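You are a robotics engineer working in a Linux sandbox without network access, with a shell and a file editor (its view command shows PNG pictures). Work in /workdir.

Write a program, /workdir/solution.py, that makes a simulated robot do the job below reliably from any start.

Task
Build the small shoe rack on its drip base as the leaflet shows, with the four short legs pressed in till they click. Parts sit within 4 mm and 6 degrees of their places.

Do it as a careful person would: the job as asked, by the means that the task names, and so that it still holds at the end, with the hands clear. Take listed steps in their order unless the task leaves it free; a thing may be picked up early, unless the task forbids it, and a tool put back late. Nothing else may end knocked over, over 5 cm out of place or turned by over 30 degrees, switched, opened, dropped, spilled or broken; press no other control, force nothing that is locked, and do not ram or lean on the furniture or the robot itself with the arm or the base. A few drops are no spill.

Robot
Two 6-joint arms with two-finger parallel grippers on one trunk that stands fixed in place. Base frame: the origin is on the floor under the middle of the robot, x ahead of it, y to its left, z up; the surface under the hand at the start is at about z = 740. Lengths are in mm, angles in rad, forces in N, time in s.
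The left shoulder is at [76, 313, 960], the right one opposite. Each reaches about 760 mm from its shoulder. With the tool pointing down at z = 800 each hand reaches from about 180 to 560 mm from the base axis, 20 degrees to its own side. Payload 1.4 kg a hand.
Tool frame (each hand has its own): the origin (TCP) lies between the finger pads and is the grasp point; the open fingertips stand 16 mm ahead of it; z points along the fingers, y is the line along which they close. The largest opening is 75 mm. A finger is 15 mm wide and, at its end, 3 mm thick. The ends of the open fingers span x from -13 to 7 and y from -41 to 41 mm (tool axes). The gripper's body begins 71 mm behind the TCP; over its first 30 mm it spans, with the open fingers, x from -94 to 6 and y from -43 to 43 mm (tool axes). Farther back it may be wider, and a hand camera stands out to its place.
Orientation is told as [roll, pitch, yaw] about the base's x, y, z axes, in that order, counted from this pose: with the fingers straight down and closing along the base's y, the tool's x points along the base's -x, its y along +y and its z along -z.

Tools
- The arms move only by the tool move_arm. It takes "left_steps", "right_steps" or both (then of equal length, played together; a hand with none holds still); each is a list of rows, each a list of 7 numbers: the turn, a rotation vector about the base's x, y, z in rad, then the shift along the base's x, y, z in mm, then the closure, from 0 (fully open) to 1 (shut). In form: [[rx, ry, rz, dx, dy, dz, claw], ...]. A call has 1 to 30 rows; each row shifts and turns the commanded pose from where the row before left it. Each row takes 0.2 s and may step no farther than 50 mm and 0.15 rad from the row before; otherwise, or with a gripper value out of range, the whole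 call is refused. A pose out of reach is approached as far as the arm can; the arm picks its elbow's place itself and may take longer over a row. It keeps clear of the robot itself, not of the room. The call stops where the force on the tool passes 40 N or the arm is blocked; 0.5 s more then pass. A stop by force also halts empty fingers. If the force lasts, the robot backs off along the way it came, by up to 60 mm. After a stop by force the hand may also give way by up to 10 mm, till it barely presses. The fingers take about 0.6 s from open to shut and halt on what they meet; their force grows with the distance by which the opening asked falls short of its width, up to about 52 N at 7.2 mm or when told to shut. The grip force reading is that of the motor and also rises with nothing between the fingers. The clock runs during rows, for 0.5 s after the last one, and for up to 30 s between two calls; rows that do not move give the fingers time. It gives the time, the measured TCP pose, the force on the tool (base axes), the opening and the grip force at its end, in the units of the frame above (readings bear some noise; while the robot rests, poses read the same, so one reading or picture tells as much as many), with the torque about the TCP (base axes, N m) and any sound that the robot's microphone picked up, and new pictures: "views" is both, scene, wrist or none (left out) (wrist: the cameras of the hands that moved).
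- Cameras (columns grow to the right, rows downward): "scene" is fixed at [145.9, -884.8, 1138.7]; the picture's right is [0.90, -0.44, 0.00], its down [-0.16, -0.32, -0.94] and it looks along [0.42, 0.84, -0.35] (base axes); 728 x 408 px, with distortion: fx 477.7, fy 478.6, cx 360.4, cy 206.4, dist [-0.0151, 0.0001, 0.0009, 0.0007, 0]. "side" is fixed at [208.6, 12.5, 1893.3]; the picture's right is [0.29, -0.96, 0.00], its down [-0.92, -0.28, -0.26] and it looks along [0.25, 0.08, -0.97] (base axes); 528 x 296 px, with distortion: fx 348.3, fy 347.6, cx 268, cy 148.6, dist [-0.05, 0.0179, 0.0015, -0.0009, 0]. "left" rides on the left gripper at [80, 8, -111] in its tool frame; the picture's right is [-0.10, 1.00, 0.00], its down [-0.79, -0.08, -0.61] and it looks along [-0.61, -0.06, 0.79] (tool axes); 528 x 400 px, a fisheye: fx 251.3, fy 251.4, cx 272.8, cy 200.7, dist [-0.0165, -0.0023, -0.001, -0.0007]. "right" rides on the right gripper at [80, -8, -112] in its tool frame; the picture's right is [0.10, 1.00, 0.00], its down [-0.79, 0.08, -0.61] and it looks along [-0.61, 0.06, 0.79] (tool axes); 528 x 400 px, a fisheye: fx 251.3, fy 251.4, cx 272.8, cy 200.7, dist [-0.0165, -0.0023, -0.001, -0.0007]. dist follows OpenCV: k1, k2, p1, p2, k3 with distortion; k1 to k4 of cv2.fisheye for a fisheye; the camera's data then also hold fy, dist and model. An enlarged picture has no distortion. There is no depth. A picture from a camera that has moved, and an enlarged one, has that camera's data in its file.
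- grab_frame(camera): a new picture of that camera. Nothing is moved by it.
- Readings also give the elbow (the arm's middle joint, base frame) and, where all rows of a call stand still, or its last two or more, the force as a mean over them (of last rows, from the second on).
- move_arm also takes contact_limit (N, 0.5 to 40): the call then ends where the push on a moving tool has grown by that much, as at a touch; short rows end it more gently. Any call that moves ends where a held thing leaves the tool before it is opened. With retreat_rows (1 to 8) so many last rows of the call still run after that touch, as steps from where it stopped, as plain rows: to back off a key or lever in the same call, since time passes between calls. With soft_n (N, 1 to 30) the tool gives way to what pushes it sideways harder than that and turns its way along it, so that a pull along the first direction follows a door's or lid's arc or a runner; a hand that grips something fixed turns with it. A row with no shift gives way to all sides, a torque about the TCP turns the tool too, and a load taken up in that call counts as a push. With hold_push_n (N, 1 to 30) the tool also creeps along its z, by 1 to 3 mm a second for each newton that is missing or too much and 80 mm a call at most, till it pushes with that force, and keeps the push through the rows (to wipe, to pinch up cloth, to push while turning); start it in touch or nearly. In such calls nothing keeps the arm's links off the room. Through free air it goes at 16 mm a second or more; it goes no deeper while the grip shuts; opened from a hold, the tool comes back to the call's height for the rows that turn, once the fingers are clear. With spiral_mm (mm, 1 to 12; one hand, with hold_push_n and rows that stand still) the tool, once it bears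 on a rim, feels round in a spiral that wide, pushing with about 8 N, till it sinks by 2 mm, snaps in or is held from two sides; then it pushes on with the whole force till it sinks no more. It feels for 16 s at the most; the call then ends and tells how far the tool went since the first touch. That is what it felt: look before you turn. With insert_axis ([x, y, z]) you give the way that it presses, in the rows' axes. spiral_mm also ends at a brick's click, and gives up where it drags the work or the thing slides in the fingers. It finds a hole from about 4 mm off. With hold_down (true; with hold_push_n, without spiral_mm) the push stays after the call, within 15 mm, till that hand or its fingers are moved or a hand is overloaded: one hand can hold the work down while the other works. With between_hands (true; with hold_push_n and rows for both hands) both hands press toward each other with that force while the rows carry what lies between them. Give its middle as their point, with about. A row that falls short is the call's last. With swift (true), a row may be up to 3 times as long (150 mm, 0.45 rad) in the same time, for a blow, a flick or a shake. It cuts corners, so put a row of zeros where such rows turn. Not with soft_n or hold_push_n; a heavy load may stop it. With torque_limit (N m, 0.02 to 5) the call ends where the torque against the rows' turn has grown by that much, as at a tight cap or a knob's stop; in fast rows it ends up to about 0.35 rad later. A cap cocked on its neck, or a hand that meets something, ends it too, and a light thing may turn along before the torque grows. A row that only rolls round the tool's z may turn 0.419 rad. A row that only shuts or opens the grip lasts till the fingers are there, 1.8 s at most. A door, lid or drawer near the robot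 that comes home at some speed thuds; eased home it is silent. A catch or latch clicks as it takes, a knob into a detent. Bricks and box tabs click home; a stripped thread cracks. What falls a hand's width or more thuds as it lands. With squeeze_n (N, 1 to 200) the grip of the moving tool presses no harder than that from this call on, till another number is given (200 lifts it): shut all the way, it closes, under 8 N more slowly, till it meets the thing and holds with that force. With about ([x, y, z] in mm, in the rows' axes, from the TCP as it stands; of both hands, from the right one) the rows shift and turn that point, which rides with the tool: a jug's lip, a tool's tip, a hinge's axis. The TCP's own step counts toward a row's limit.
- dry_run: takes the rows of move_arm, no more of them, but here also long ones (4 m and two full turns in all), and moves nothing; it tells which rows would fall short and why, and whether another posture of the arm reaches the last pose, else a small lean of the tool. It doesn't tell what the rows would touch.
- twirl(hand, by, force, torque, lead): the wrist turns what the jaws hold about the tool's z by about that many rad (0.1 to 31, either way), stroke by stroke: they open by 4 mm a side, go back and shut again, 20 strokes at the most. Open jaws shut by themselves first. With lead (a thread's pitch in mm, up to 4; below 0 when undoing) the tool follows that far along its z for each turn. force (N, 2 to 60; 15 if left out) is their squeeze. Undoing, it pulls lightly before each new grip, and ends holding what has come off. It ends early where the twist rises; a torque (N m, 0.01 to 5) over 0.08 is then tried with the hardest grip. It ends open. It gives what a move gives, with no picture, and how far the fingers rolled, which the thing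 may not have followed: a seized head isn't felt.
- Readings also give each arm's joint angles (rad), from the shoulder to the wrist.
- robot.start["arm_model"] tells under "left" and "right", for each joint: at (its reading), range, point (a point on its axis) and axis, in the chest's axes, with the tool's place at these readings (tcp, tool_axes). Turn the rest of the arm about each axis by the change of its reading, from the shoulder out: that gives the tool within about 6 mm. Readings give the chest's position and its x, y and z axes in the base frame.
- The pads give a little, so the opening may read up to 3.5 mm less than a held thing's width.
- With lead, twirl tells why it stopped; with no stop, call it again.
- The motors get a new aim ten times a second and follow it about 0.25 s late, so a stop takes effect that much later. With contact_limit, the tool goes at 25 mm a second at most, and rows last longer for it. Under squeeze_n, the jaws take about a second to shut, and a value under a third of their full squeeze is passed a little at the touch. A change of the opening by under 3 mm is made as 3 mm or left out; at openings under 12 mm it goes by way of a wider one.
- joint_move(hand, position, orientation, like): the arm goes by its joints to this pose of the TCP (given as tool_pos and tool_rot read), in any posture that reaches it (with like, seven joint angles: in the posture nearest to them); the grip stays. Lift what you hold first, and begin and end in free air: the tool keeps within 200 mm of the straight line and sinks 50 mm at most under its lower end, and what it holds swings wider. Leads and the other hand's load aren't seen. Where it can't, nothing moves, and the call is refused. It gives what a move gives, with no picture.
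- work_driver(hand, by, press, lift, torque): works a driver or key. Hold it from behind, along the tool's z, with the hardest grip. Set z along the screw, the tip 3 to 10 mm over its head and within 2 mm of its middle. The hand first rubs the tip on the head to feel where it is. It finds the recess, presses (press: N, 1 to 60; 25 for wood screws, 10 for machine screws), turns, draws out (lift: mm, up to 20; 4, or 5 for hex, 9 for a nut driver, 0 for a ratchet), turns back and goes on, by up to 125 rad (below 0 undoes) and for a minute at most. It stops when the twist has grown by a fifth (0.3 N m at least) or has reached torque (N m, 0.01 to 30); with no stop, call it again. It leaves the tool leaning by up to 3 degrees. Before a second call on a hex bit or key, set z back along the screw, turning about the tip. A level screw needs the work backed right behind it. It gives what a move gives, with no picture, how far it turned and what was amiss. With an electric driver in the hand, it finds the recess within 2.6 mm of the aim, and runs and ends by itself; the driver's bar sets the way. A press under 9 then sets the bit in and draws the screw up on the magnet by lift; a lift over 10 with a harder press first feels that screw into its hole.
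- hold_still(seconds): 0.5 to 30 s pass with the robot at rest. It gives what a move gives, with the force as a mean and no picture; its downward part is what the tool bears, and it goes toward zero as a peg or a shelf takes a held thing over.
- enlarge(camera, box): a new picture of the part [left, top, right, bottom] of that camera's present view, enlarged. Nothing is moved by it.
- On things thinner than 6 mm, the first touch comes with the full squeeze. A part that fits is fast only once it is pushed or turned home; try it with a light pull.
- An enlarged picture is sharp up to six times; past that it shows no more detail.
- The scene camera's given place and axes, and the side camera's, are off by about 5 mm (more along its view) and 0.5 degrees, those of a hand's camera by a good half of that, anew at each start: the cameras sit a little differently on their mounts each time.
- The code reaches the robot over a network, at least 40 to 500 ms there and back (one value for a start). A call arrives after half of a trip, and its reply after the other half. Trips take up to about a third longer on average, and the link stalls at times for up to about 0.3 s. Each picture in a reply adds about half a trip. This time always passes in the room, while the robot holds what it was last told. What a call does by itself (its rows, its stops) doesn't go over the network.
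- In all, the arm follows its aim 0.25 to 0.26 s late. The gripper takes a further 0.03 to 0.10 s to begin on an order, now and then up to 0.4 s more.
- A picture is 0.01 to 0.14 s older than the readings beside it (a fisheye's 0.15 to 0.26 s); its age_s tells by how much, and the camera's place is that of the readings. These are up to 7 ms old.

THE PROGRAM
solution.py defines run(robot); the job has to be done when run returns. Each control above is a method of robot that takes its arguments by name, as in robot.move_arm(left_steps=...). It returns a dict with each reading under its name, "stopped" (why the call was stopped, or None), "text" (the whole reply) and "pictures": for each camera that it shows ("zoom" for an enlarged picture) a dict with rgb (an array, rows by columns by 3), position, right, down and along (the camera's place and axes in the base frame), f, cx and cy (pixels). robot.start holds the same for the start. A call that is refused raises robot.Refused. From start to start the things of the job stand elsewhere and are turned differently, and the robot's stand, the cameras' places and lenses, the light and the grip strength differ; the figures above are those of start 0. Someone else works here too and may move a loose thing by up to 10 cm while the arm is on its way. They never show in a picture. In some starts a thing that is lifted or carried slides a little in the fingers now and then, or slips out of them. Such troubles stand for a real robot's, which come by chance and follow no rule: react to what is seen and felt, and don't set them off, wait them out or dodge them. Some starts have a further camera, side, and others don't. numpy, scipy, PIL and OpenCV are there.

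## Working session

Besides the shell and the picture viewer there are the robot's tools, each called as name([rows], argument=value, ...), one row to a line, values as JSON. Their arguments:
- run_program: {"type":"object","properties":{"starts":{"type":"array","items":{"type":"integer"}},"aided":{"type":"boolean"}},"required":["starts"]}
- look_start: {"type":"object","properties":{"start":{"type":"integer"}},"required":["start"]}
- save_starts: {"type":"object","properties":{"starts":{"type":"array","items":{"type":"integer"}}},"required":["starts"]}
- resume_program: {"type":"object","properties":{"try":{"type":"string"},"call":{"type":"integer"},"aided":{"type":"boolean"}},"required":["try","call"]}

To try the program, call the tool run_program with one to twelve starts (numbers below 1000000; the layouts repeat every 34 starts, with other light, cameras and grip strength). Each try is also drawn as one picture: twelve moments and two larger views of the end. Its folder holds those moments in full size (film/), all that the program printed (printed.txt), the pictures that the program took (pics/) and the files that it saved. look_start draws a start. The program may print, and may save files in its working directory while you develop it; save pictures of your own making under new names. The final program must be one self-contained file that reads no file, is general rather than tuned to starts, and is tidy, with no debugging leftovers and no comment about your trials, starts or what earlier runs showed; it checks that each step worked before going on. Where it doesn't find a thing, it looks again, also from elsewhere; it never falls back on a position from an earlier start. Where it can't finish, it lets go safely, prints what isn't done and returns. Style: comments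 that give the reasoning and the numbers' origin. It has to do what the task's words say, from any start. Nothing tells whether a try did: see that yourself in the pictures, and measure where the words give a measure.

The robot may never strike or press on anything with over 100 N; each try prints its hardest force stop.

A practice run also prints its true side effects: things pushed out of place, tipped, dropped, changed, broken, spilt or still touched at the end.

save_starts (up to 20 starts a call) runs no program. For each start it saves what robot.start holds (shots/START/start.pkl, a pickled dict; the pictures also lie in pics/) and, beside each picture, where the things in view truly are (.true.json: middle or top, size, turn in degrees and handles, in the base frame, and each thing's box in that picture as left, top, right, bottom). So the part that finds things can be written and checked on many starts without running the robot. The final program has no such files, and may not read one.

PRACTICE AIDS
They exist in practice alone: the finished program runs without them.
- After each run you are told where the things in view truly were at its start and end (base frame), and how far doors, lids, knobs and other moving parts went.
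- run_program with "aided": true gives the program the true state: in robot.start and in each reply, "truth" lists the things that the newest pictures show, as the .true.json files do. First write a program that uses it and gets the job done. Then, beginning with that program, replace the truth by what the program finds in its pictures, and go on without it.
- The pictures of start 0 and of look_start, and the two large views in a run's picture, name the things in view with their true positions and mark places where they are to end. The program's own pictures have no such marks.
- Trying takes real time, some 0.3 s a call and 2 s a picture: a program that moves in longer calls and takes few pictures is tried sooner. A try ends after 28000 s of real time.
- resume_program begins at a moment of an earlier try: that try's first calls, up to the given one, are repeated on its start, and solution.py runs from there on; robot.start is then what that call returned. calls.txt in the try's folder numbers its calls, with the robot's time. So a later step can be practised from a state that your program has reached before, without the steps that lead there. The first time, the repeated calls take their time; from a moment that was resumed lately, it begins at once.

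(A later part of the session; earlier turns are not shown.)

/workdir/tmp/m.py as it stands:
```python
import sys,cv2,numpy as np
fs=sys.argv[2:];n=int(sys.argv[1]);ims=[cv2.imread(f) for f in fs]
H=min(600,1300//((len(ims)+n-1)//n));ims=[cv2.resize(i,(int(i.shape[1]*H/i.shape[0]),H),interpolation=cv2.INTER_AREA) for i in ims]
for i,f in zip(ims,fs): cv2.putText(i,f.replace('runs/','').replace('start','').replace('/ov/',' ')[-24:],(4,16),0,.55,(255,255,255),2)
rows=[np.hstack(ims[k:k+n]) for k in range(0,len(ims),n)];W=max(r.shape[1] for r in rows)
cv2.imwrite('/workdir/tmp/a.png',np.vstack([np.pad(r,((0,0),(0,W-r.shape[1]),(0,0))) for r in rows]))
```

run_program(starts=[204,205,206,207,208,209,210,211,212,213,214,215], aided=false)

```text
start 204: the program ran to its end; ended at 1370 s after 543 calls; force stops 0; side effects: none; picture: runs/054_start204/film.png
truly, at the start (base frame, mm): drip base middle [527.0, 20.0, 754.0], turned -86.0 degrees; long post middle [629.0, 392.0, 811.0], turned -96.0 degrees; long post middle [624.0, 346.0, 811.0], turned -96.0 degrees; long post middle [620.0, 299.0, 811.0], turned -96.0 degrees; long post middle [615.0, 253.0, 811.0], turned -96.0 degrees; side bar middle [331.0, 347.0, 762.0], turned 16.0 degrees; side bar middle [288.0, -42.0, 762.0], turned -165.0 degrees; shelf rod middle [493.0, -248.0, 763.0], turned -12.0 degrees; shelf rod middle [485.0, -285.0, 763.0], turned -12.0 degrees; shelf rod middle [477.0, -322.0, 763.0], turned -12.0 degrees; side bar middle [366.0, 104.0, 762.0], turned -168.0 degrees; side bar middle [371.0, -113.0, 762.0], turned 16.0 degrees; shelf rod middle [470.0, -359.0, 763.0], turned -12.0 degrees; shelf rod middle [462.0, -397.0, 763.0], turned -12.0 degrees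; shelf rod middle [454.0, -434.0, 763.0], turned -12.0 degrees; hoop handle middle [498.0, 335.0, 784.0], turned -6.0 degrees
truly, at the end (base frame, mm): drip base middle [527.0, 20.0, 754.0], turned -86.0 degrees; long post middle [447.0, 170.0, 877.0], turned -116.0 degrees; long post middle [468.0, -140.0, 877.0], turned -146.0 degrees; long post middle [587.0, 179.0, 877.0], turned -116.0 degrees; long post middle [608.0, -130.0, 877.0], turned -146.0 degrees; side bar middle [517.0, 174.0, 944.0], turned -86.0 degrees; side bar middle [517.0, 174.0, 810.0], turned -86.0 degrees; shelf rod middle [488.0, 17.0, 817.0], turned 94.0 degrees; shelf rod middle [486.0, -284.0, 763.0], turned -12.0 degrees; shelf rod middle [478.0, -321.0, 763.0], turned -12.0 degrees; side bar middle [538.0, -135.0, 810.0], turned 94.0 degrees; side bar middle [538.0, -135.0, 944.0], turned 94.0 degrees; shelf rod middle [567.0, 22.0, 817.0], turned 94.0 degrees; shelf rod middle [528.0, 21.0, 817.0], turned 94.0 degrees; shelf rod middle [454.0, -432.0, 763.0], turned -12.0 degrees; hoop handle middle [497.0, 335.0, 784.0], turned -6.0 degrees
Trying anew: the rod isn't where it was.
The work has stopped: the rest can't be found. Still to be placed: rod, rod, rod, handle, handle.

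start 205: the program ran to its end; ended at 1838 s after 703 calls; force stops 0; side effects: none; picture: runs/054_start205/film.png
truly, at the start (base frame, mm): drip base middle [512.0, 48.0, 754.0], turned -90.0 degrees; long post middle [551.0, 430.0, 811.0], turned -108.0 degrees; long post middle [537.0, 386.0, 811.0], turned -108.0 degrees; long post middle [523.0, 341.0, 811.0], turned -108.0 degrees; long post middle [509.0, 297.0, 811.0], turned -108.0 degrees; side bar middle [301.0, 145.0, 762.0], turned -175.0 degrees; side bar middle [289.0, -35.0, 762.0], turned -173.0 degrees; shelf rod middle [480.0, -184.0, 763.0], turned -3.0 degrees; shelf rod middle [478.0, -222.0, 763.0], turned -3.0 degrees; shelf rod middle [476.0, -259.0, 763.0], turned -3.0 degrees; side bar middle [386.0, 156.0, 762.0], turned -177.0 degrees; side bar middle [369.0, -23.0, 762.0], turned 6.0 degrees; shelf rod middle [475.0, -297.0, 763.0], turned -3.0 degrees; shelf rod middle [473.0, -335.0, 763.0], turned -3.0 degrees; shelf rod middle [471.0, -373.0, 763.0], turned -3.0 degrees; hoop handle middle [411.0, 402.0, 784.0], turned -18.0 degrees
truly, at the end (base frame, mm): drip base middle [513.0, 48.0, 754.0], turned -90.0 degrees; long post middle [443.0, -107.0, 877.0], turned -166.0 degrees; long post middle [444.0, 203.0, 877.0], turned -135.0 degrees; long post middle [583.0, -107.0, 877.0], turned -164.0 degrees; long post middle [584.0, 203.0, 877.0], turned -120.0 degrees; side bar middle [513.0, -108.0, 944.0], turned 90.0 degrees; side bar middle [513.0, 204.0, 944.0], turned -90.0 degrees; shelf rod middle [554.0, 48.0, 951.0], turned 90.0 degrees; shelf rod middle [473.0, 47.0, 817.0], turned 90.0 degrees; shelf rod middle [473.0, 48.0, 951.0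], turned 90.0 degrees; side bar middle [514.0, 203.0, 810.0], turned -90.0 degrees; side bar middle [513.0, -107.0, 810.0], turned 90.0 degrees; shelf rod middle [513.0, 50.0, 951.0], turned 90.0 degrees; shelf rod middle [553.0, 48.0, 817.0], turned 90.0 degrees; shelf rod middle [513.0, 47.0, 817.0], turned 90.0 degrees; hoop handle middle [514.0, 204.0, 984.0], turned -90.0 degrees

start 206: the program ran to its end; ended at 1622 s after 646 calls; force stops 0; side effects: none; picture: runs/054_start206/film.png
truly, at the start (base frame, mm): drip base middle [465.0, -115.0, 754.0], turned -88.0 degrees; long post middle [541.0, 318.0, 811.0], turned -96.0 degrees; long post middle [536.0, 271.0, 811.0], turned -96.0 degrees; long post middle [532.0, 225.0, 811.0], turned -96.0 degrees; long post middle [528.0, 178.0, 811.0], turned -96.0 degrees; side bar middle [222.0, 32.0, 762.0], turned -7.0 degrees; side bar middle [239.0, -324.0, 762.0], turned 174.0 degrees; shelf rod middle [447.0, -380.0, 763.0], turned -2.0 degrees; shelf rod middle [445.0, -418.0, 763.0], turned -2.0 degrees; shelf rod middle [444.0, -456.0, 763.0], turned -2.0 degrees; side bar middle [295.0, -13.0, 762.0], turned 170.0 degrees; side bar middle [314.0, -227.0, 762.0], turned -8.0 degrees; shelf rod middle [442.0, -494.0, 763.0], turned -2.0 degrees; shelf rod middle [440.0, -532.0, 763.0], turned -2.0 degrees; shelf rod middle [439.0, -570.0, 763.0], turned -2.0 degrees; hoop handle middle [410.0, 260.0, 784.0], turned -6.0 degrees
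truly, at the end (base frame, mm): drip base middle [466.0, -115.0, 754.0], turned -88.0 degrees; long post middle [391.0, 38.0, 877.0], turned 167.0 degrees; long post middle [400.0, -272.0, 877.0], turned -148.0 degrees; long post middle [531.0, 42.0, 877.0], turned -118.0 degrees; long post middle [540.0, -268.0, 877.0], turned -133.0 degrees; side bar middle [461.0, 40.0, 944.0], turned -88.0 degrees; side bar middle [470.0, -270.0, 944.0], turned 92.0 degrees; shelf rod middle [506.0, -114.0, 817.0], turned 92.0 degrees; shelf rod middle [465.0, -114.0, 817.0], turned 92.0 degrees; shelf rod middle [466.0, -116.0, 951.0], turned 92.0 degrees; side bar middle [470.0, -270.0, 810.0], turned 92.0 degrees; side bar middle [461.0, 40.0, 810.0], turned -88.0 degrees; shelf rod middle [426.0, -116.0, 951.0], turned 92.0 degrees; shelf rod middle [425.0, -116.0, 817.0], turned 92.0 degrees; shelf rod middle [506.0, -114.0, 951.0], turned 92.0 degrees; hoop handle middle [470.0, -270.0, 984.0], turned -88.0 degrees
Trying anew: the bar stands elsewhere than it seemed.
Trying anew: the bar stands elsewhere than it seemed.
Trying anew: the bar is the other way round.

start 207: the program ran to its end; ended at 2690 s after 1136 calls; force stops 0; side effects: none; picture: runs/054_start207/film.png
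truly, at the start (base frame, mm): drip base middle [700.0, -23.0, 754.0], turned -81.0 degrees; long post middle [647.0, 401.0, 811.0], turned -76.0 degrees; long post middle [658.0, 356.0, 811.0], turned -76.0 degrees; long post middle [669.0, 311.0, 811.0], turned -76.0 degrees; long post middle [680.0, 265.0, 811.0], turned -76.0 degrees; side bar middle [454.0, 72.0, 762.0], turned 0.0 degrees; side bar middle [438.0, -122.0, 762.0], turned -180.0 degrees; shelf rod middle [525.0, -308.0, 763.0], turned -2.0 degrees; shelf rod middle [524.0, -346.0, 763.0], turned -2.0 degrees; shelf rod middle [523.0, -384.0, 763.0], turned -2.0 degrees; side bar middle [517.0, 43.0, 762.0], turned 175.0 degrees; side bar middle [500.0, -168.0, 762.0], turned 162.0 degrees; shelf rod middle [522.0, -422.0, 763.0], turned -2.0 degrees; shelf rod middle [521.0, -460.0, 763.0], turned -2.0 degrees; shelf rod middle [520.0, -498.0, 763.0], turned -2.0 degrees; hoop handle middle [542.0, 303.0, 784.0], turned 14.0 degrees
truly, at the end (base frame, mm): drip base middle [628.0, -8.0, 754.0], turned -78.0 degrees; long post middle [729.0, -145.0, 877.0], turned 175.0 degrees; long post middle [663.0, 158.0, 877.0], turned -93.0 degrees; long post middle [526.0, 128.0, 877.0], turned -93.0 degrees; long post middle [593.0, -175.0, 877.0], turned -153.0 degrees; side bar middle [595.0, 144.0, 944.0], turned -78.0 degrees; side bar middle [661.0, -160.0, 944.0], turned 102.0 degrees; shelf rod middle [667.0, 1.0, 817.0], turned -78.0 degrees; shelf rod middle [628.0, -9.0, 817.0], turned 102.0 degrees; shelf rod middle [628.0, -8.0, 951.0], turned 102.0 degrees; side bar middle [595.0, 143.0, 810.0], turned -78.0 degrees; side bar middle [661.0, -160.0, 810.0], turned 102.0 degrees;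 shelf rod middle [589.0, -17.0, 951.0], turned 102.0 degrees; shelf rod middle [588.0, -17.0, 817.0], turned 102.0 degrees; shelf rod middle [666.0, 2.0, 951.0], turned -78.0 degrees; hoop handle middle [661.0, -160.0, 984.0], turned -78.0 degrees
Trying anew: the rod doesn't go in.
Trying anew: the rod doesn't go in.
Trying anew: the rod doesn't go in.
Trying anew: the rod doesn't go in.
Trying anew: the rod doesn't go in.
Trying anew: the rod doesn't go in.

start 208: the program ran to its end; ended at 1806 s after 718 calls; force stops 0; side effects: none; picture: runs/054_start208/film.png
truly, at the start (base frame, mm): drip base middle [501.0, -18.0, 754.0], turned -88.0 degrees; long post middle [493.0, 399.0, 811.0], turned -73.0 degrees; long post middle [506.0, 355.0, 811.0], turned -73.0 degrees; long post middle [519.0, 310.0, 811.0], turned -73.0 degrees; long post middle [533.0, 265.0, 811.0], turned -73.0 degrees; side bar middle [279.0, 38.0, 762.0], turned 165.0 degrees; side bar middle [300.0, -146.0, 762.0], turned -174.0 degrees; shelf rod middle [517.0, -293.0, 763.0], turned -12.0 degrees; shelf rod middle [509.0, -330.0, 763.0], turned -12.0 degrees; shelf rod middle [501.0, -368.0, 763.0], turned -12.0 degrees; side bar middle [339.0, 49.0, 762.0], turned 180.0 degrees; side bar middle [361.0, -154.0, 762.0], turned -4.0 degrees; shelf rod middle [493.0, -405.0, 763.0], turned -12.0 degrees; shelf rod middle [485.0, -442.0, 763.0], turned -12.0 degrees; shelf rod middle [477.0, -479.0, 763.0], turned -12.0 degrees; hoop handle middle [393.0, 297.0, 784.0], turned 17.0 degrees
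truly, at the end (base frame, mm): drip base middle [502.0, -18.0, 754.0], turned -88.0 degrees; long post middle [577.0, -171.0, 877.0], turned -119.0 degrees; long post middle [427.0, 135.0, 877.0], turned -118.0 degrees; long post middle [437.0, -175.0, 877.0], turned -120.0 degrees; long post middle [567.0, 140.0, 877.0], turned -87.0 degrees; side bar middle [506.0, -173.0, 944.0], turned 92.0 degrees; side bar middle [497.0, 138.0, 944.0], turned -88.0 degrees; shelf rod middle [462.0, -19.0, 817.0], turned 92.0 degrees; shelf rod middle [542.0, -17.0, 817.0], turned 92.0 degrees; shelf rod middle [462.0, -21.0, 951.0], turned 92.0 degrees; side bar middle [507.0, -173.0, 810.0], turned 92.0 degrees; side bar middle [497.0, 137.0, 810.0], turned -88.0 degrees; shelf rod middle [501.0, -19.0, 951.0], turned 92.0 degrees; shelf rod middle [502.0, -18.0, 817.0], turned 92.0 degrees; shelf rod middle [542.0, -18.0, 951.0], turned 92.0 degrees; hoop handle middle [497.0, 138.0, 984.0], turned 92.0 degrees
Trying anew: the rod doesn't sit in its place.

start 209: the program ran to its end; ended at 1500 s after 643 calls; force stops 0; side effects: none; picture: runs/054_start209/film.png
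truly, at the start (base frame, mm): drip base middle [517.0, -72.0, 754.0], turned -88.0 degrees; long post middle [489.0, 355.0, 811.0], turned -91.0 degrees; long post middle [488.0, 309.0, 811.0], turned -91.0 degrees; long post middle [487.0, 262.0, 811.0], turned -91.0 degrees; long post middle [486.0, 215.0, 811.0], turned -91.0 degrees; side bar middle [269.0, 41.0, 762.0], turned 6.0 degrees; side bar middle [296.0, -151.0, 762.0], turned 6.0 degrees; shelf rod middle [562.0, -341.0, 763.0], turned -18.0 degrees; shelf rod middle [551.0, -377.0, 763.0], turned -18.0 degrees; shelf rod middle [539.0, -413.0, 763.0], turned -18.0 degrees; side bar middle [353.0, 45.0, 762.0], turned -163.0 degrees; side bar middle [366.0, -187.0, 762.0], turned 11.0 degrees; shelf rod middle [527.0, -449.0, 763.0], turned -18.0 degrees; shelf rod middle [516.0, -485.0, 763.0], turned -18.0 degrees; shelf rod middle [504.0, -521.0, 763.0], turned -18.0 degrees; hoop handle middle [362.0, 288.0, 784.0], turned -1.0 degrees
truly, at the end (base frame, mm): drip base middle [518.0, -72.0, 754.0], turned -88.0 degrees; long post middle [442.0, 81.0, 877.0], turned -133.0 degrees; long post middle [582.0, 86.0, 877.0], turned -117.0 degrees; long post middle [454.0, -230.0, 877.0], turned -148.0 degrees; long post middle [594.0, -224.0, 877.0], turned -119.0 degrees; side bar middle [512.0, 83.0, 944.0], turned -88.0 degrees; side bar middle [524.0, -227.0, 944.0], turned 92.0 degrees; shelf rod middle [558.0, -71.0, 951.0], turned 92.0 degrees; shelf rod middle [478.0, -74.0, 817.0], turned 92.0 degrees; shelf rod middle [478.0, -73.0, 951.0], turned 92.0 degrees; side bar middle [524.0, -227.0, 810.0], turned 92.0 degrees; side bar middle [512.0, 83.0, 810.0], turned -88.0 degrees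; shelf rod middle [518.0, -74.0, 951.0], turned 92.0 degrees; shelf rod middle [557.0, -69.0, 817.0], turned 92.0 degrees; shelf rod middle [518.0, -72.0, 817.0], turned 92.0 degrees; hoop handle middle [524.0, -227.0, 984.0], turned -88.0 degrees

start 210: the program ran to its end; ended at 1742 s after 714 calls; force stops 0; side effects: none; picture: runs/054_start210/film.png
truly, at the start (base frame, mm): drip base middle [573.0, -33.0, 754.0], turned 104.0 degrees; long post middle [612.0, 340.0, 811.0], turned -115.0 degrees; long post middle [593.0, 298.0, 811.0], turned -115.0 degrees; long post middle [573.0, 256.0, 811.0], turned -115.0 degrees; long post middle [553.0, 214.0, 811.0], turned -115.0 degrees; side bar middle [375.0, 53.0, 762.0], turned 13.0 degrees; side bar middle [327.0, -188.0, 762.0], turned 177.0 degrees; shelf rod middle [562.0, -280.0, 763.0], turned 2.0 degrees; shelf rod middle [563.0, -318.0, 763.0], turned 2.0 degrees; shelf rod middle [564.0, -356.0, 763.0], turned 2.0 degrees; side bar middle [315.0, 134.0, 762.0], turned -1.0 degrees; side bar middle [371.0, -200.0, 762.0], turned -1.0 degrees; shelf rod middle [565.0, -394.0, 763.0], turned 2.0 degrees; shelf rod middle [566.0, -432.0, 763.0], turned 2.0 degrees; shelf rod middle [567.0, -469.0, 763.0], turned 2.0 degrees; hoop handle middle [470.0, 330.0, 784.0], turned -25.0 degrees
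truly, at the end (base frame, mm): drip base middle [573.0, -33.0, 754.0], turned 104.0 degrees; long post middle [468.0, 101.0, 877.0], turned -136.0 degrees; long post middle [542.0, -201.0, 877.0], turned 164.0 degrees; long post middle [604.0, 134.0, 877.0], turned -137.0 degrees; long post middle [678.0, -167.0, 877.0], turned -136.0 degrees; side bar middle [537.0, 117.0, 810.0], turned -76.0 degrees; side bar middle [610.0, -184.0, 810.0], turned 104.0 degrees; shelf rod middle [573.0, -32.0, 817.0], turned 104.0 degrees; shelf rod middle [612.0, -25.0, 817.0], turned 104.0 degrees; shelf rod middle [573.0, -35.0, 951.0], turned 104.0 degrees; side bar middle [536.0, 117.0, 944.0], turned -76.0 degrees; side bar middle [610.0, -184.0, 944.0], turned 104.0 degrees; shelf rod middle [534.0, -42.0, 951.0], turned 104.0 degrees; shelf rod middle [535.0, -44.0, 817.0], turned 104.0 degrees; shelf rod middle [611.0, -23.0, 951.0], turned 104.0 degrees; hoop handle middle [609.0, -184.0, 984.0], turned 104.0 degrees

start 211: the program ran to its end; ended at 1877 s after 801 calls; force stops 0; side effects: none; picture: runs/054_start211/film.png
truly, at the start (base frame, mm): drip base middle [626.0, 29.0, 754.0], turned 84.0 degrees; long post middle [607.0, 430.0, 811.0], turned -81.0 degrees; long post middle [614.0, 384.0, 811.0], turned -81.0 degrees; long post middle [621.0, 338.0, 811.0], turned -81.0 degrees; long post middle [629.0, 292.0, 811.0], turned -81.0 degrees; side bar middle [459.0, 35.0, 762.0], turned -9.0 degrees; side bar middle [317.0, -106.0, 762.0], turned 168.0 degrees; shelf rod middle [530.0, -274.0, 763.0], turned 12.0 degrees; shelf rod middle [538.0, -311.0, 763.0], turned 12.0 degrees; shelf rod middle [546.0, -349.0,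 763.0], turned 12.0 degrees; side bar middle [371.0, 253.0, 762.0], turned -180.0 degrees; side bar middle [392.0, -88.0, 762.0], turned 12.0 degrees; shelf rod middle [554.0, -386.0, 763.0], turned 12.0 degrees; shelf rod middle [561.0, -423.0, 763.0], turned 12.0 degrees; shelf rod middle [569.0, -460.0, 763.0], turned 12.0 degrees; hoop handle middle [494.0, 342.0, 784.0], turned 9.0 degrees
truly, at the end (base frame, mm): drip base middle [627.0, 28.0, 754.0], turned 84.0 degrees; long post middle [682.0, -133.0, 877.0], turned 160.0 degrees; long post middle [713.0, 176.0, 877.0], turned -96.0 degrees; long post middle [542.0, -119.0, 877.0], turned -126.0 degrees; long post middle [573.0, 190.0, 877.0], turned -95.0 degrees; side bar middle [612.0, -127.0, 944.0], turned 84.0 degrees; side bar middle [643.0, 183.0, 810.0], turned -96.0 degrees; shelf rod middle [667.0, 24.0, 817.0], turned 84.0 degrees; shelf rod middle [628.0, 28.0, 817.0], turned 84.0 degrees; shelf rod middle [627.0, 29.0, 951.0], turned 84.0 degrees; side bar middle [612.0, -126.0, 810.0], turned 84.0 degrees; side bar middle [643.0, 183.0, 944.0], turned -96.0 degrees; shelf rod middle [587.0, 30.0, 951.0], turned 84.0 degrees; shelf rod middle [588.0, 32.0, 817.0], turned 84.0 degrees; shelf rod middle [667.0, 24.0, 951.0], turned 84.0 degrees; hoop handle middle [643.0, 184.0, 984.0], turned 84.0 degrees
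Trying anew: the rod doesn't sit in its place.

start 212: the program ran to its end; ended at 1576 s after 643 calls; force stops 0; side effects: none; picture: runs/054_start212/film.png
truly, at the start (base frame, mm): drip base middle [437.0, 27.0, 754.0], turned 90.0 degrees; long post middle [547.0, 464.0, 811.0], turned -90.0 degrees; long post middle [547.0, 417.0, 811.0], turned -90.0 degrees; long post middle [547.0, 370.0, 811.0], turned -90.0 degrees; long post middle [547.0, 324.0, 811.0], turned -90.0 degrees; side bar middle [278.0, 167.0, 762.0], turned 159.0 degrees; side bar middle [225.0, -42.0, 762.0], turned 178.0 degrees; shelf rod middle [387.0, -206.0, 763.0], turned -10.0 degrees; shelf rod middle [381.0, -244.0, 763.0], turned -10.0 degrees; shelf rod middle [374.0, -281.0, 763.0], turned -10.0 degrees; side bar middle [459.0, 250.0, 762.0], turned -91.0 degrees; side bar middle [289.0, -25.0, 762.0], turned -4.0 degrees; shelf rod middle [367.0, -319.0, 763.0], turned -10.0 degrees; shelf rod middle [361.0, -356.0, 763.0], turned -10.0 degrees; shelf rod middle [354.0, -393.0, 763.0], turned -10.0 degrees; hoop handle middle [422.0, 394.0, 784.0], turned 0.0 degrees
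truly, at the end (base frame, mm): drip base middle [438.0, 27.0, 754.0], turned 90.0 degrees; long post middle [368.0, -128.0, 877.0], turned -150.0 degrees; long post middle [508.0, -128.0, 877.0], turned -149.0 degrees; long post middle [367.0, 182.0, 877.0], turned -120.0 degrees; long post middle [507.0, 183.0, 877.0], turned -104.0 degrees; side bar middle [438.0, -128.0, 810.0], turned 90.0 degrees; side bar middle [437.0, 183.0, 944.0], turned -90.0 degrees; shelf rod middle [437.0, 27.0, 817.0], turned 90.0 degrees; shelf rod middle [477.0, 27.0, 817.0], turned 90.0 degrees; shelf rod middle [438.0, 29.0, 951.0], turned 90.0 degrees; side bar middle [437.0, 182.0, 810.0], turned -90.0 degrees; side bar middle [438.0, -128.0, 944.0], turned 90.0 degrees; shelf rod middle [398.0, 26.0, 951.0], turned 90.0 degrees; shelf rod middle [397.0, 27.0, 817.0], turned 90.0 degrees; shelf rod middle [477.0, 28.0, 951.0], turned 90.0 degrees; hoop handle middle [437.0, 183.0, 984.0], turned -90.0 degrees

start 213: the program ran to its end; ended at 1765 s after 764 calls; force stops 0; side effects: none; picture: runs/054_start213/film.png
truly, at the start (base frame, mm): drip base middle [584.0, 23.0, 754.0], turned -91.0 degrees; long post middle [697.0, 423.0, 811.0], turned -90.0 degrees; long post middle [697.0, 376.0, 811.0], turned -90.0 degrees; long post middle [697.0, 329.0, 811.0], turned -90.0 degrees; long post middle [697.0, 283.0, 811.0], turned -90.0 degrees; side bar middle [341.0, 227.0, 762.0], turned 4.0 degrees; side bar middle [331.0, -37.0, 762.0], turned -168.0 degrees; shelf rod middle [481.0, -237.0, 763.0], turned 6.0 degrees; shelf rod middle [485.0, -275.0, 763.0], turned 6.0 degrees; shelf rod middle [489.0, -313.0, 763.0], turned 6.0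 degrees; side bar middle [388.0, 174.0, 762.0], turned 178.0 degrees; side bar middle [401.0, -55.0, 762.0], turned -5.0 degrees; shelf rod middle [494.0, -350.0, 763.0], turned 6.0 degrees; shelf rod middle [498.0, -388.0, 763.0], turned 6.0 degrees; shelf rod middle [502.0, -426.0, 763.0], turned 6.0 degrees; hoop handle middle [572.0, 352.0, 784.0], turned 0.0 degrees
truly, at the end (base frame, mm): drip base middle [585.0, 23.0, 754.0], turned -91.0 degrees; long post middle [652.0, -133.0, 877.0], turned -90.0 degrees; long post middle [512.0, -130.0, 877.0], turned -136.0 degrees; long post middle [658.0, 176.0, 877.0], turned -106.0 degrees; long post middle [518.0, 179.0, 877.0], turned -106.0 degrees; side bar middle [582.0, -132.0, 944.0], turned 89.0 degrees; side bar middle [588.0, 178.0, 810.0], turned -91.0 degrees; shelf rod middle [585.0, 22.0, 817.0], turned 89.0 degrees; shelf rod middle [625.0, 21.0, 817.0], turned 89.0 degrees; shelf rod middle [585.0, 23.0, 951.0], turned 89.0 degrees; side bar middle [582.0, -132.0, 810.0], turned 89.0 degrees; side bar middle [588.0, 177.0, 944.0], turned -91.0 degrees; shelf rod middle [545.0, 25.0, 951.0], turned 89.0 degrees; shelf rod middle [545.0, 23.0, 817.0], turned 89.0 degrees; shelf rod middle [625.0, 23.0, 951.0], turned 89.0 degrees; hoop handle middle [588.0, 177.0, 984.0], turned -91.0 degrees
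Trying anew: the rod doesn't go in.

start 214: the program ran to its end; ended at 1800 s after 714 calls; force stops 0; side effects: none; picture: runs/054_start214/film.png
truly, at the start (base frame, mm): drip base middle [532.0, -26.0, 754.0], turned -96.0 degrees; long post middle [549.0, 406.0, 811.0], turned -80.0 degrees; long post middle [557.0, 360.0, 811.0], turned -80.0 degrees; long post middle [565.0, 314.0, 811.0], turned -80.0 degrees; long post middle [573.0, 268.0, 811.0], turned -80.0 degrees; side bar middle [306.0, 14.0, 762.0], turned -1.0 degrees; side bar middle [290.0, -195.0, 762.0], turned -172.0 degrees; shelf rod middle [544.0, -290.0, 763.0], turned 0.0 degrees; shelf rod middle [544.0, -328.0, 763.0], turned 0.0 degrees; shelf rod middle [544.0, -366.0, 763.0], turned 0.0 degrees; side bar middle [357.0, 78.0, 762.0], turned 174.0 degrees; side bar middle [362.0, -124.0, 762.0], turned -11.0 degrees; shelf rod middle [544.0, -404.0, 763.0], turned 0.0 degrees; shelf rod middle [543.0, -442.0, 763.0], turned 0.0 degrees; shelf rod middle [543.0, -480.0, 763.0], turned 0.0 degrees; hoop handle middle [438.0, 316.0, 784.0], turned 10.0 degrees
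truly, at the end (base frame, mm): drip base middle [533.0, -26.0, 754.0], turned -96.0 degrees; long post middle [587.0, -188.0, 877.0], turned -109.0 degrees; long post middle [478.0, 135.0, 877.0], turned -110.0 degrees; long post middle [448.0, -174.0, 877.0], turned -126.0 degrees; long post middle [618.0, 121.0, 877.0], turned -96.0 degrees; side bar middle [548.0, 128.0, 944.0], turned -96.0 degrees; side bar middle [548.0, 128.0, 810.0], turned -96.0 degrees; shelf rod middle [572.0, -32.0, 817.0], turned 84.0 degrees; shelf rod middle [532.0, -28.0, 817.0], turned 84.0 degrees; shelf rod middle [533.0, -27.0, 951.0], turned 84.0 degrees; side bar middle [518.0, -181.0, 810.0], turned 84.0 degrees; side bar middle [518.0, -181.0, 944.0], turned 85.0 degrees; shelf rod middle [493.0, -25.0, 951.0], turned 85.0 degrees; shelf rod middle [493.0, -23.0, 817.0], turned 84.0 degrees; shelf rod middle [572.0, -32.0, 951.0], turned 84.0 degrees; hoop handle middle [548.0, 128.0, 984.0], turned 84.0 degrees
Trying anew: the rest stands elsewhere than it seemed.

start 215: the program ran to its end; ended at 1622 s after 714 calls; force stops 0; side effects: none; picture: runs/054_start215/film.png
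truly, at the start (base frame, mm): drip base middle [495.0, -71.0, 754.0], turned -85.0 degrees; long post middle [545.0, 424.0, 811.0], turned -67.0 degrees; long post middle [563.0, 381.0, 811.0], turned -67.0 degrees; long post middle [581.0, 338.0, 811.0], turned -67.0 degrees; long post middle [599.0, 295.0, 811.0], turned -67.0 degrees; side bar middle [309.0, 51.0, 762.0], turned -178.0 degrees; side bar middle [302.0, -154.0, 762.0], turned 174.0 degrees; shelf rod middle [452.0, -321.0, 763.0], turned 4.0 degrees; shelf rod middle [455.0, -358.0, 763.0], turned 4.0 degrees; shelf rod middle [457.0, -396.0, 763.0], turned 4.0 degrees; side bar middle [483.0, 151.0, 762.0], turned 95.0 degrees; side bar middle [354.0, -138.0, 762.0], turned -1.0 degrees; shelf rod middle [460.0, -434.0, 763.0], turned 4.0 degrees; shelf rod middle [463.0, -472.0, 763.0], turned 4.0 degrees; shelf rod middle [466.0, -510.0, 763.0], turned 4.0 degrees; hoop handle middle [457.0, 311.0, 784.0], turned 23.0 degrees
truly, at the end (base frame, mm): drip base middle [495.0, -71.0, 754.0], turned -85.0 degrees; long post middle [578.0, -220.0, 877.0], turned -100.0 degrees; long post middle [553.0, 89.0, 877.0], turned -100.0 degrees; long post middle [438.0, -232.0, 877.0], turned -131.0 degrees; long post middle [413.0, 78.0, 877.0], turned -99.0 degrees; side bar middle [508.0, -226.0, 944.0], turned 95.0 degrees; side bar middle [483.0, 83.0, 944.0], turned -85.0 degrees; shelf rod middle [535.0, -69.0, 817.0], turned 95.0 degrees; shelf rod middle [495.0, -71.0, 817.0], turned 95.0 degrees; shelf rod middle [496.0, -71.0, 951.0], turned 95.0 degrees; side bar middle [508.0, -226.0, 810.0], turned 95.0 degrees; side bar middle [483.0, 83.0, 810.0], turned -85.0 degrees; shelf rod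 middle [456.0, -73.0, 951.0], turned 95.0 degrees; shelf rod middle [455.0, -75.0, 817.0], turned 95.0 degrees; shelf rod middle [536.0, -70.0, 951.0], turned 95.0 degrees; hoop handle middle [508.0, -226.0, 984.0], turned -85.0 degrees
```

```bash
cd /workdir; ls runs/054_start204; ls runs/054_start204/pics | grep png | tail -60 | tr '\n' ' '; sed -n '455,500p' runs/054_start204/calls.txt | cut -c1-100 | tr '\n' ';'
```

```text
calls.txt
film
film.png
pics
printed.txt
solution.py
384_left.png 385_zoom.png 387_left.png 396_left.png 397_right.png 398_zoom.png 408_left.png 409_zoom.png 412_left.png 424_left.png 425_right.png 426_zoom.png 438_left.png 439_zoom.png 444_left.png 453_left.png 454_right.png 455_zoom.png 458_left.png 459_zoom.png 471_left.png 472_zoom.png 476_right.png 486_right.png 487_left.png 488_zoom.png 489_zoom.png 498_right.png 499_zoom.png 500_zoom.png 505_left.png 516_left.png 517_right.png 518_zoom.png 529_left.png 530_zoom.png 531_zoom.png 536_right.png 541_right.png 544_left.png 546_right.png 549_right.png 551_right.png 553_right.png 556_left.png 558_right.png 560_left.png 562_right.png 564_right.png 567_left.png 570_right.png 573_left.png 576_right.png 578_left.png 581_right.png 583_left.png 585_right.png 587_right.png 589_right.png 592_left.png 455 1123.0 s move_arm;456 1124.9 s move_arm;457 1126.5 s move_arm;458 1128.2 s move_arm;459 1130.7 s move_arm;460 1137.5 s move_arm;461 1138.8 s move_arm;462 1142.1 s move_arm;463 1143.9 s move_arm;464 1148.2 s move_arm;465 1148.5 s grab_frame;466 1149.0 s grab_frame;467 1149.6 s enlarge;468 1154.1 s move_arm;469 1157.5 s move_arm;470 1160.8 s move_arm;471 1163.5 s move_arm;472 1165.6 s move_arm;473 1168.8 s move_arm;474 1169.7 s joint_move;475 1171.2 s move_arm;476 1173.5 s move_arm;477 1173.7 s grab_frame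;478 1174.2 s enlarge;479 1174.5 s enlarge;480 1181.2 s move_arm;481 1182.9 s move_arm;482 1189.7 s move_arm;483 1190.6 s move_arm;484 1190.8 s grab_frame;485 1192.3 s joint_move;486 1193.2 s joint_move;487 1195.4 s move_arm;488 1199.7 s move_arm;489 1199.9 s grab_frame;490 1203.9 s move_arm;491 1208.6 s move_arm;492 1208.8 s grab_frame;493 1213.1 s move_arm;494 1213.3 s grab_frame;495 1218.3 s move_arm;496 1218.5 s grab_frame;497 1224.1 s move_arm;498 1224.3 s grab_frame;499 1229.6 s move_arm;500 1229.8 s grab_frame;
```

View /workdir/runs/054_start204/film.png

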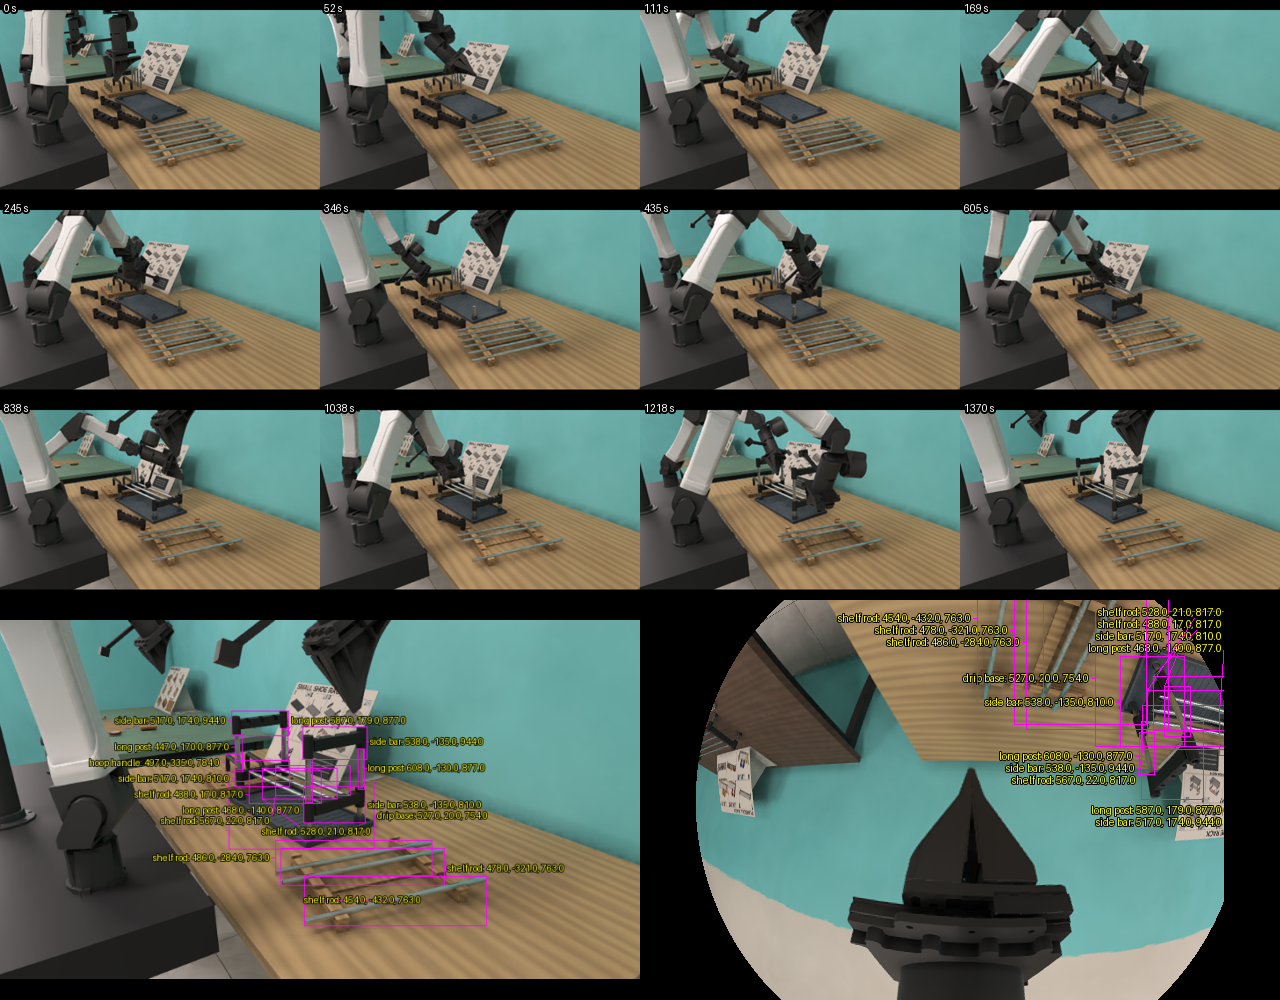

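```bash
cd /workdir/runs/054_start204/pics; python3 /workdir/tmp/m.py 3 536_right.png 541_right.png 544_left.png 546_right.png 549_right.png 551_right.png 553_right.png 558_right.png 562_right.png
```

```text
(no output)
```

View /workdir/tmp/a.png

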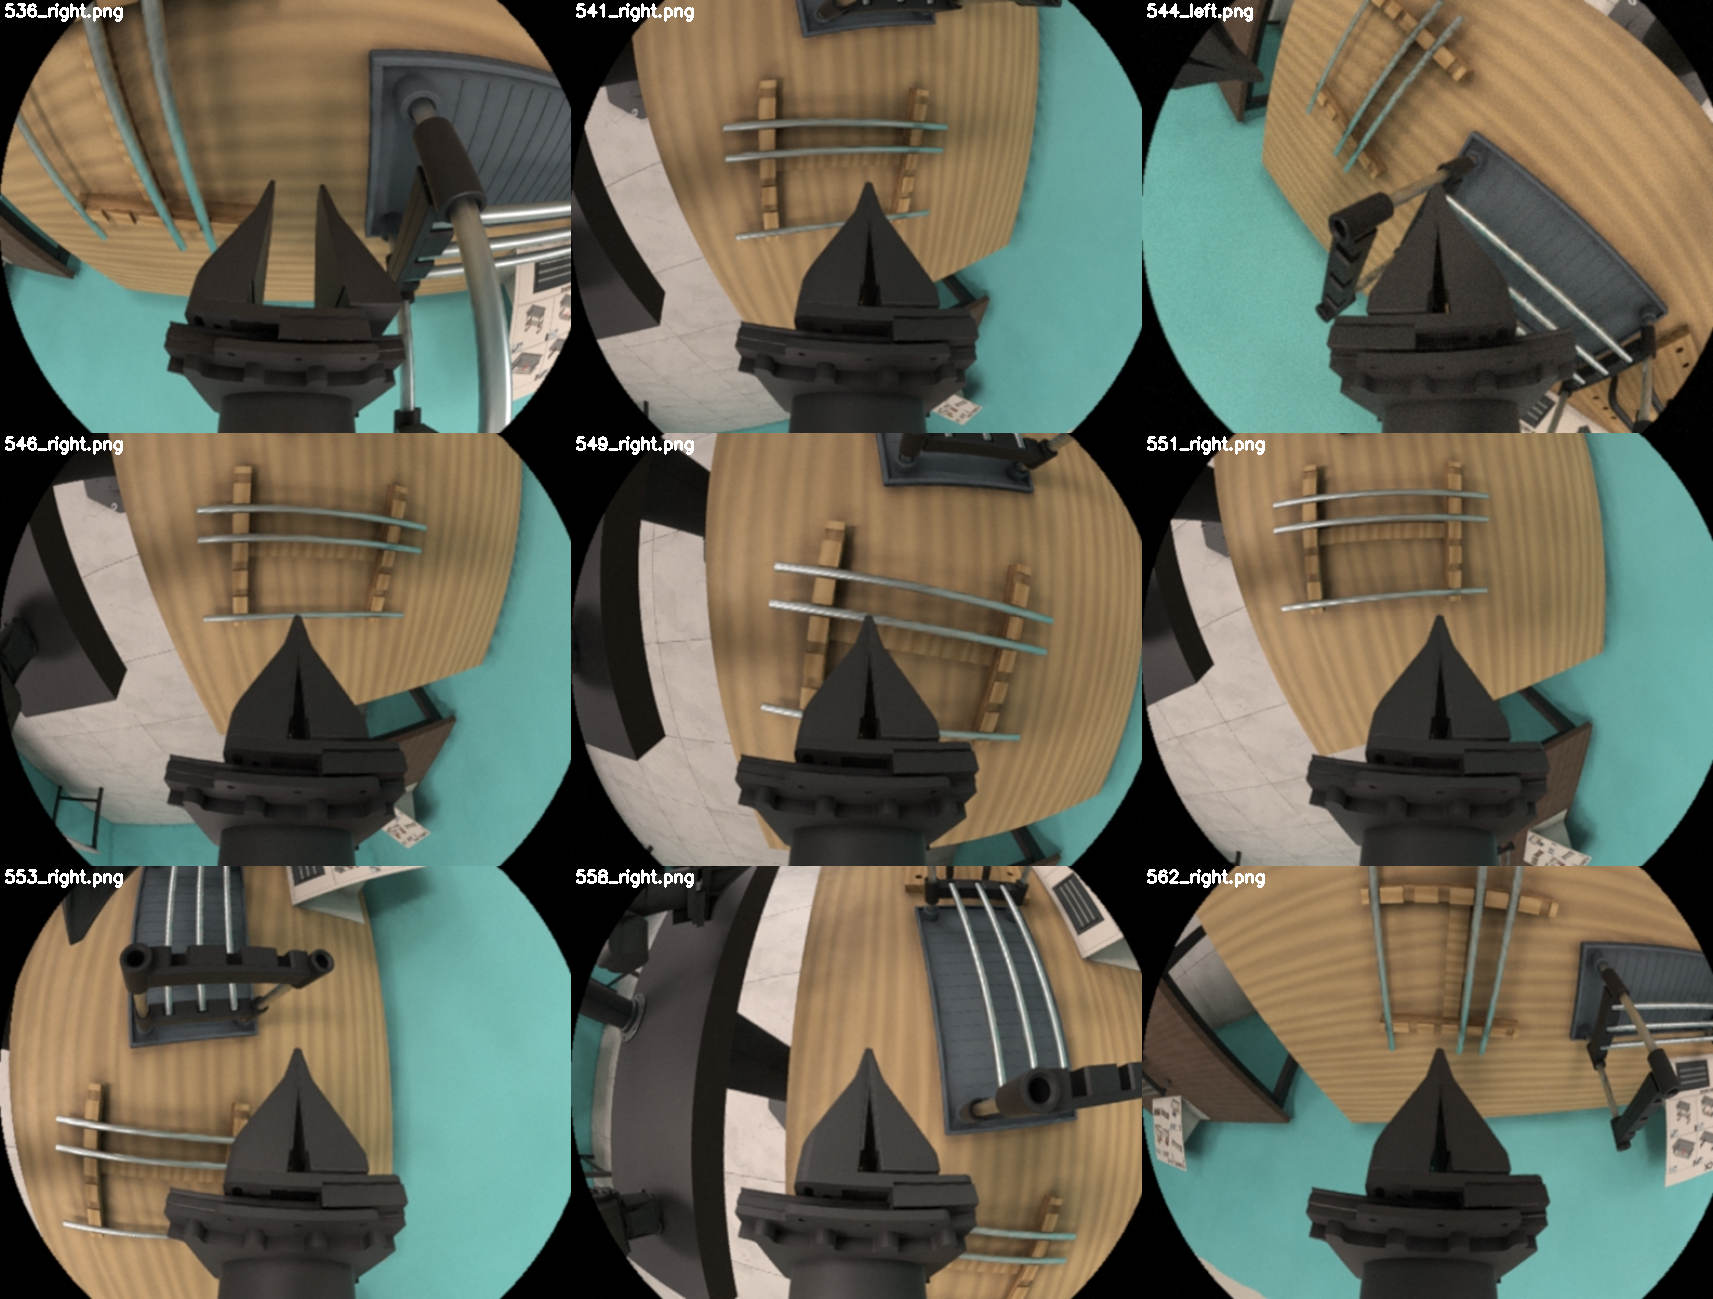

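```bash
cd /workdir/runs/054_start204/pics; ls | grep png | head -90 | tr '\n' ' '; cat /workdir/dev/replay.py | head -40; cat 536_right.json | head -c 900
```

```text
000_left.png 000_right.png 000_scene.png 000_side.png 004_left.png 009_right.png 012_right.png 016_left.png 019_left.png 020_zoom.png 024_left.png 025_zoom.png 028_right.png 029_zoom.png 032_right.png 033_zoom.png 040_left.png 053_right.png 068_right.png 069_left.png 070_zoom.png 077_right.png 078_zoom.png 094_left.png 108_left.png 109_right.png 110_zoom.png 125_left.png 137_left.png 138_right.png 139_zoom.png 153_left.png 163_left.png 164_right.png 165_zoom.png 183_right.png 184_zoom.png 197_right.png 198_left.png 199_zoom.png 200_zoom.png 213_right.png 214_zoom.png 215_zoom.png 220_left.png 231_left.png 232_right.png 233_zoom.png 246_left.png 247_zoom.png 248_zoom.png 252_right.png 265_right.png 266_left.png 267_zoom.png 279_right.png 280_zoom.png 285_right.png 295_right.png 296_left.png 297_zoom.png 308_right.png 309_zoom.png 312_right.png 322_right.png 323_left.png 324_zoom.png 327_right.png 328_zoom.png 342_right.png 343_zoom.png 345_left.png 346_zoom.png 348_left.png 349_zoom.png 352_right.png 353_zoom.png 355_right.png 356_zoom.png 361_left.png 370_left.png 371_zoom.png 384_left.png 385_zoom.png 387_left.png 396_left.png 397_right.png 398_zoom.png 408_left.png 409_zoom.png from hooks import *
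import hooks
import functools,json
@functools.lru_cache
def start_of(d):
    s=int(d.split('start')[-1]);st=pickle.load(open(f'/workdir/shots/{s%34}/start.pkl','rb'))
    for h in SIDE:
        j=json.load(open(f'/workdir/runs/{d}/pics/000_{h}.json'));p=st['pictures'][h]
        p['rgb']=cv2.imread(f'/workdir/runs/{d}/pics/000_{h}.png')[:,:,::-1].copy()
    return st
def rebuild(d,n):
    """The job as it was just before look n (things from look n-1, held part from look n)."""
    R=lambda k:pickle.load(open(f'/workdir/runs/{d}/ov/{k:03d}.pkl','rb'));r,prev=R(n),R(n-1);s=int(d.split('start')[-1])
    pics=[{**p,'rgb':cv2.imdecode(p['rgb'],1)} for _,p in r['pics']];who=[k for k,_ in r['pics']]
    class Rob:
        start=start_of(d)
        def grab_frame(self,camera): return dict(pictures={camera:next(p for p,k in zip(pics,who) if k==(camera=='right') and p.get('model')=='fisheye')})
        def enlarge(self,camera,box):
            i=next(i for i,(p,k) in enumerate(zip(pics,who)) if p is not None and k==(camera=='right') and p.get('model')!='fisheye');p,pics[i]=pics[i],{'model':'fisheye'};return dict(pictures={'zoom':p})
    job=Job.__new__(Job);job.robot=Rob();job.arms=[Arm(job.robot,h) for h in SIDE]
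    for a,x,y in zip(job.arms,r['arms'],prev['arms']):
        a.q=x['q'];a.width=x['width'];a.hand.shape=HandShape(a.width);a.eye.rel=x['eye'];a.calibration.looks=y['looks'];a.calibration.solve();a.reckon()
    B=[Body(k,SHAPES.get(k) or block_shape(([0,0,-9],[1,1,-8]))) for k,*_ in r['things']];same=len(prev['things'])==len(B)
    for i,(b,(k,T,p,sg)) in enumerate(zip(B,r['things'])):
        src=prev['things'] if same and prev['things'][i][2]==p else r['things']
        b.put(None if p is None else B[p],src[i][1] if p is None else inv(src[p][1])@src[i][1],src[i][3])
    for a,x,y in zip(job.arms,r['arms'],prev['arms']):
        if x['held'] is not None:
            a.held=B[x['held']];a.grip.put(a.hand,y['grip'] if y['held']==x['held'] else np.eye(4),IN_PADS[a.held.kind=='rod']);a.held.put(a.grip,inv(x['hand']@x['grip'])@r['things'][x['held']][1],np.zeros(6))
    job.things=B;job.surveyed=True;job.base=next(b for b in B if b.kind=='base');job.rec=r;job.who=who;job.pics=pics
    return job
def views_of(job):
    return [View(p,job.arms[k].eye,job.screens(job.arms[k],job.arms[k].hand),job.known) for p,k in zip(job.pics,job.who)]
{"position": [392.1, -199.1, 888.2], "right": [0.0707, 0.9967, -0.0391], "down": [0.5995, -0.0111, 0.8003], "along": [0.7973, -0.08, -0.5983], "f": 251.3, "cx": 272.8, "cy": 200.7, "fy": 251.4, "dist": [-0.0165, -0.0023, -0.001, -0.0007], "model": "fisheye", "age_s": 0.19}
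```

```bash
cd /workdir/runs/054_start204/pics; python3 /workdir/tmp/m.py 4 004_left.png 009_right.png 012_right.png 016_left.png 028_right.png 252_right.png 265_right.png 285_right.png 295_right.png 312_right.png 476_right.png 536_right.png
```

```text
(no output)
```

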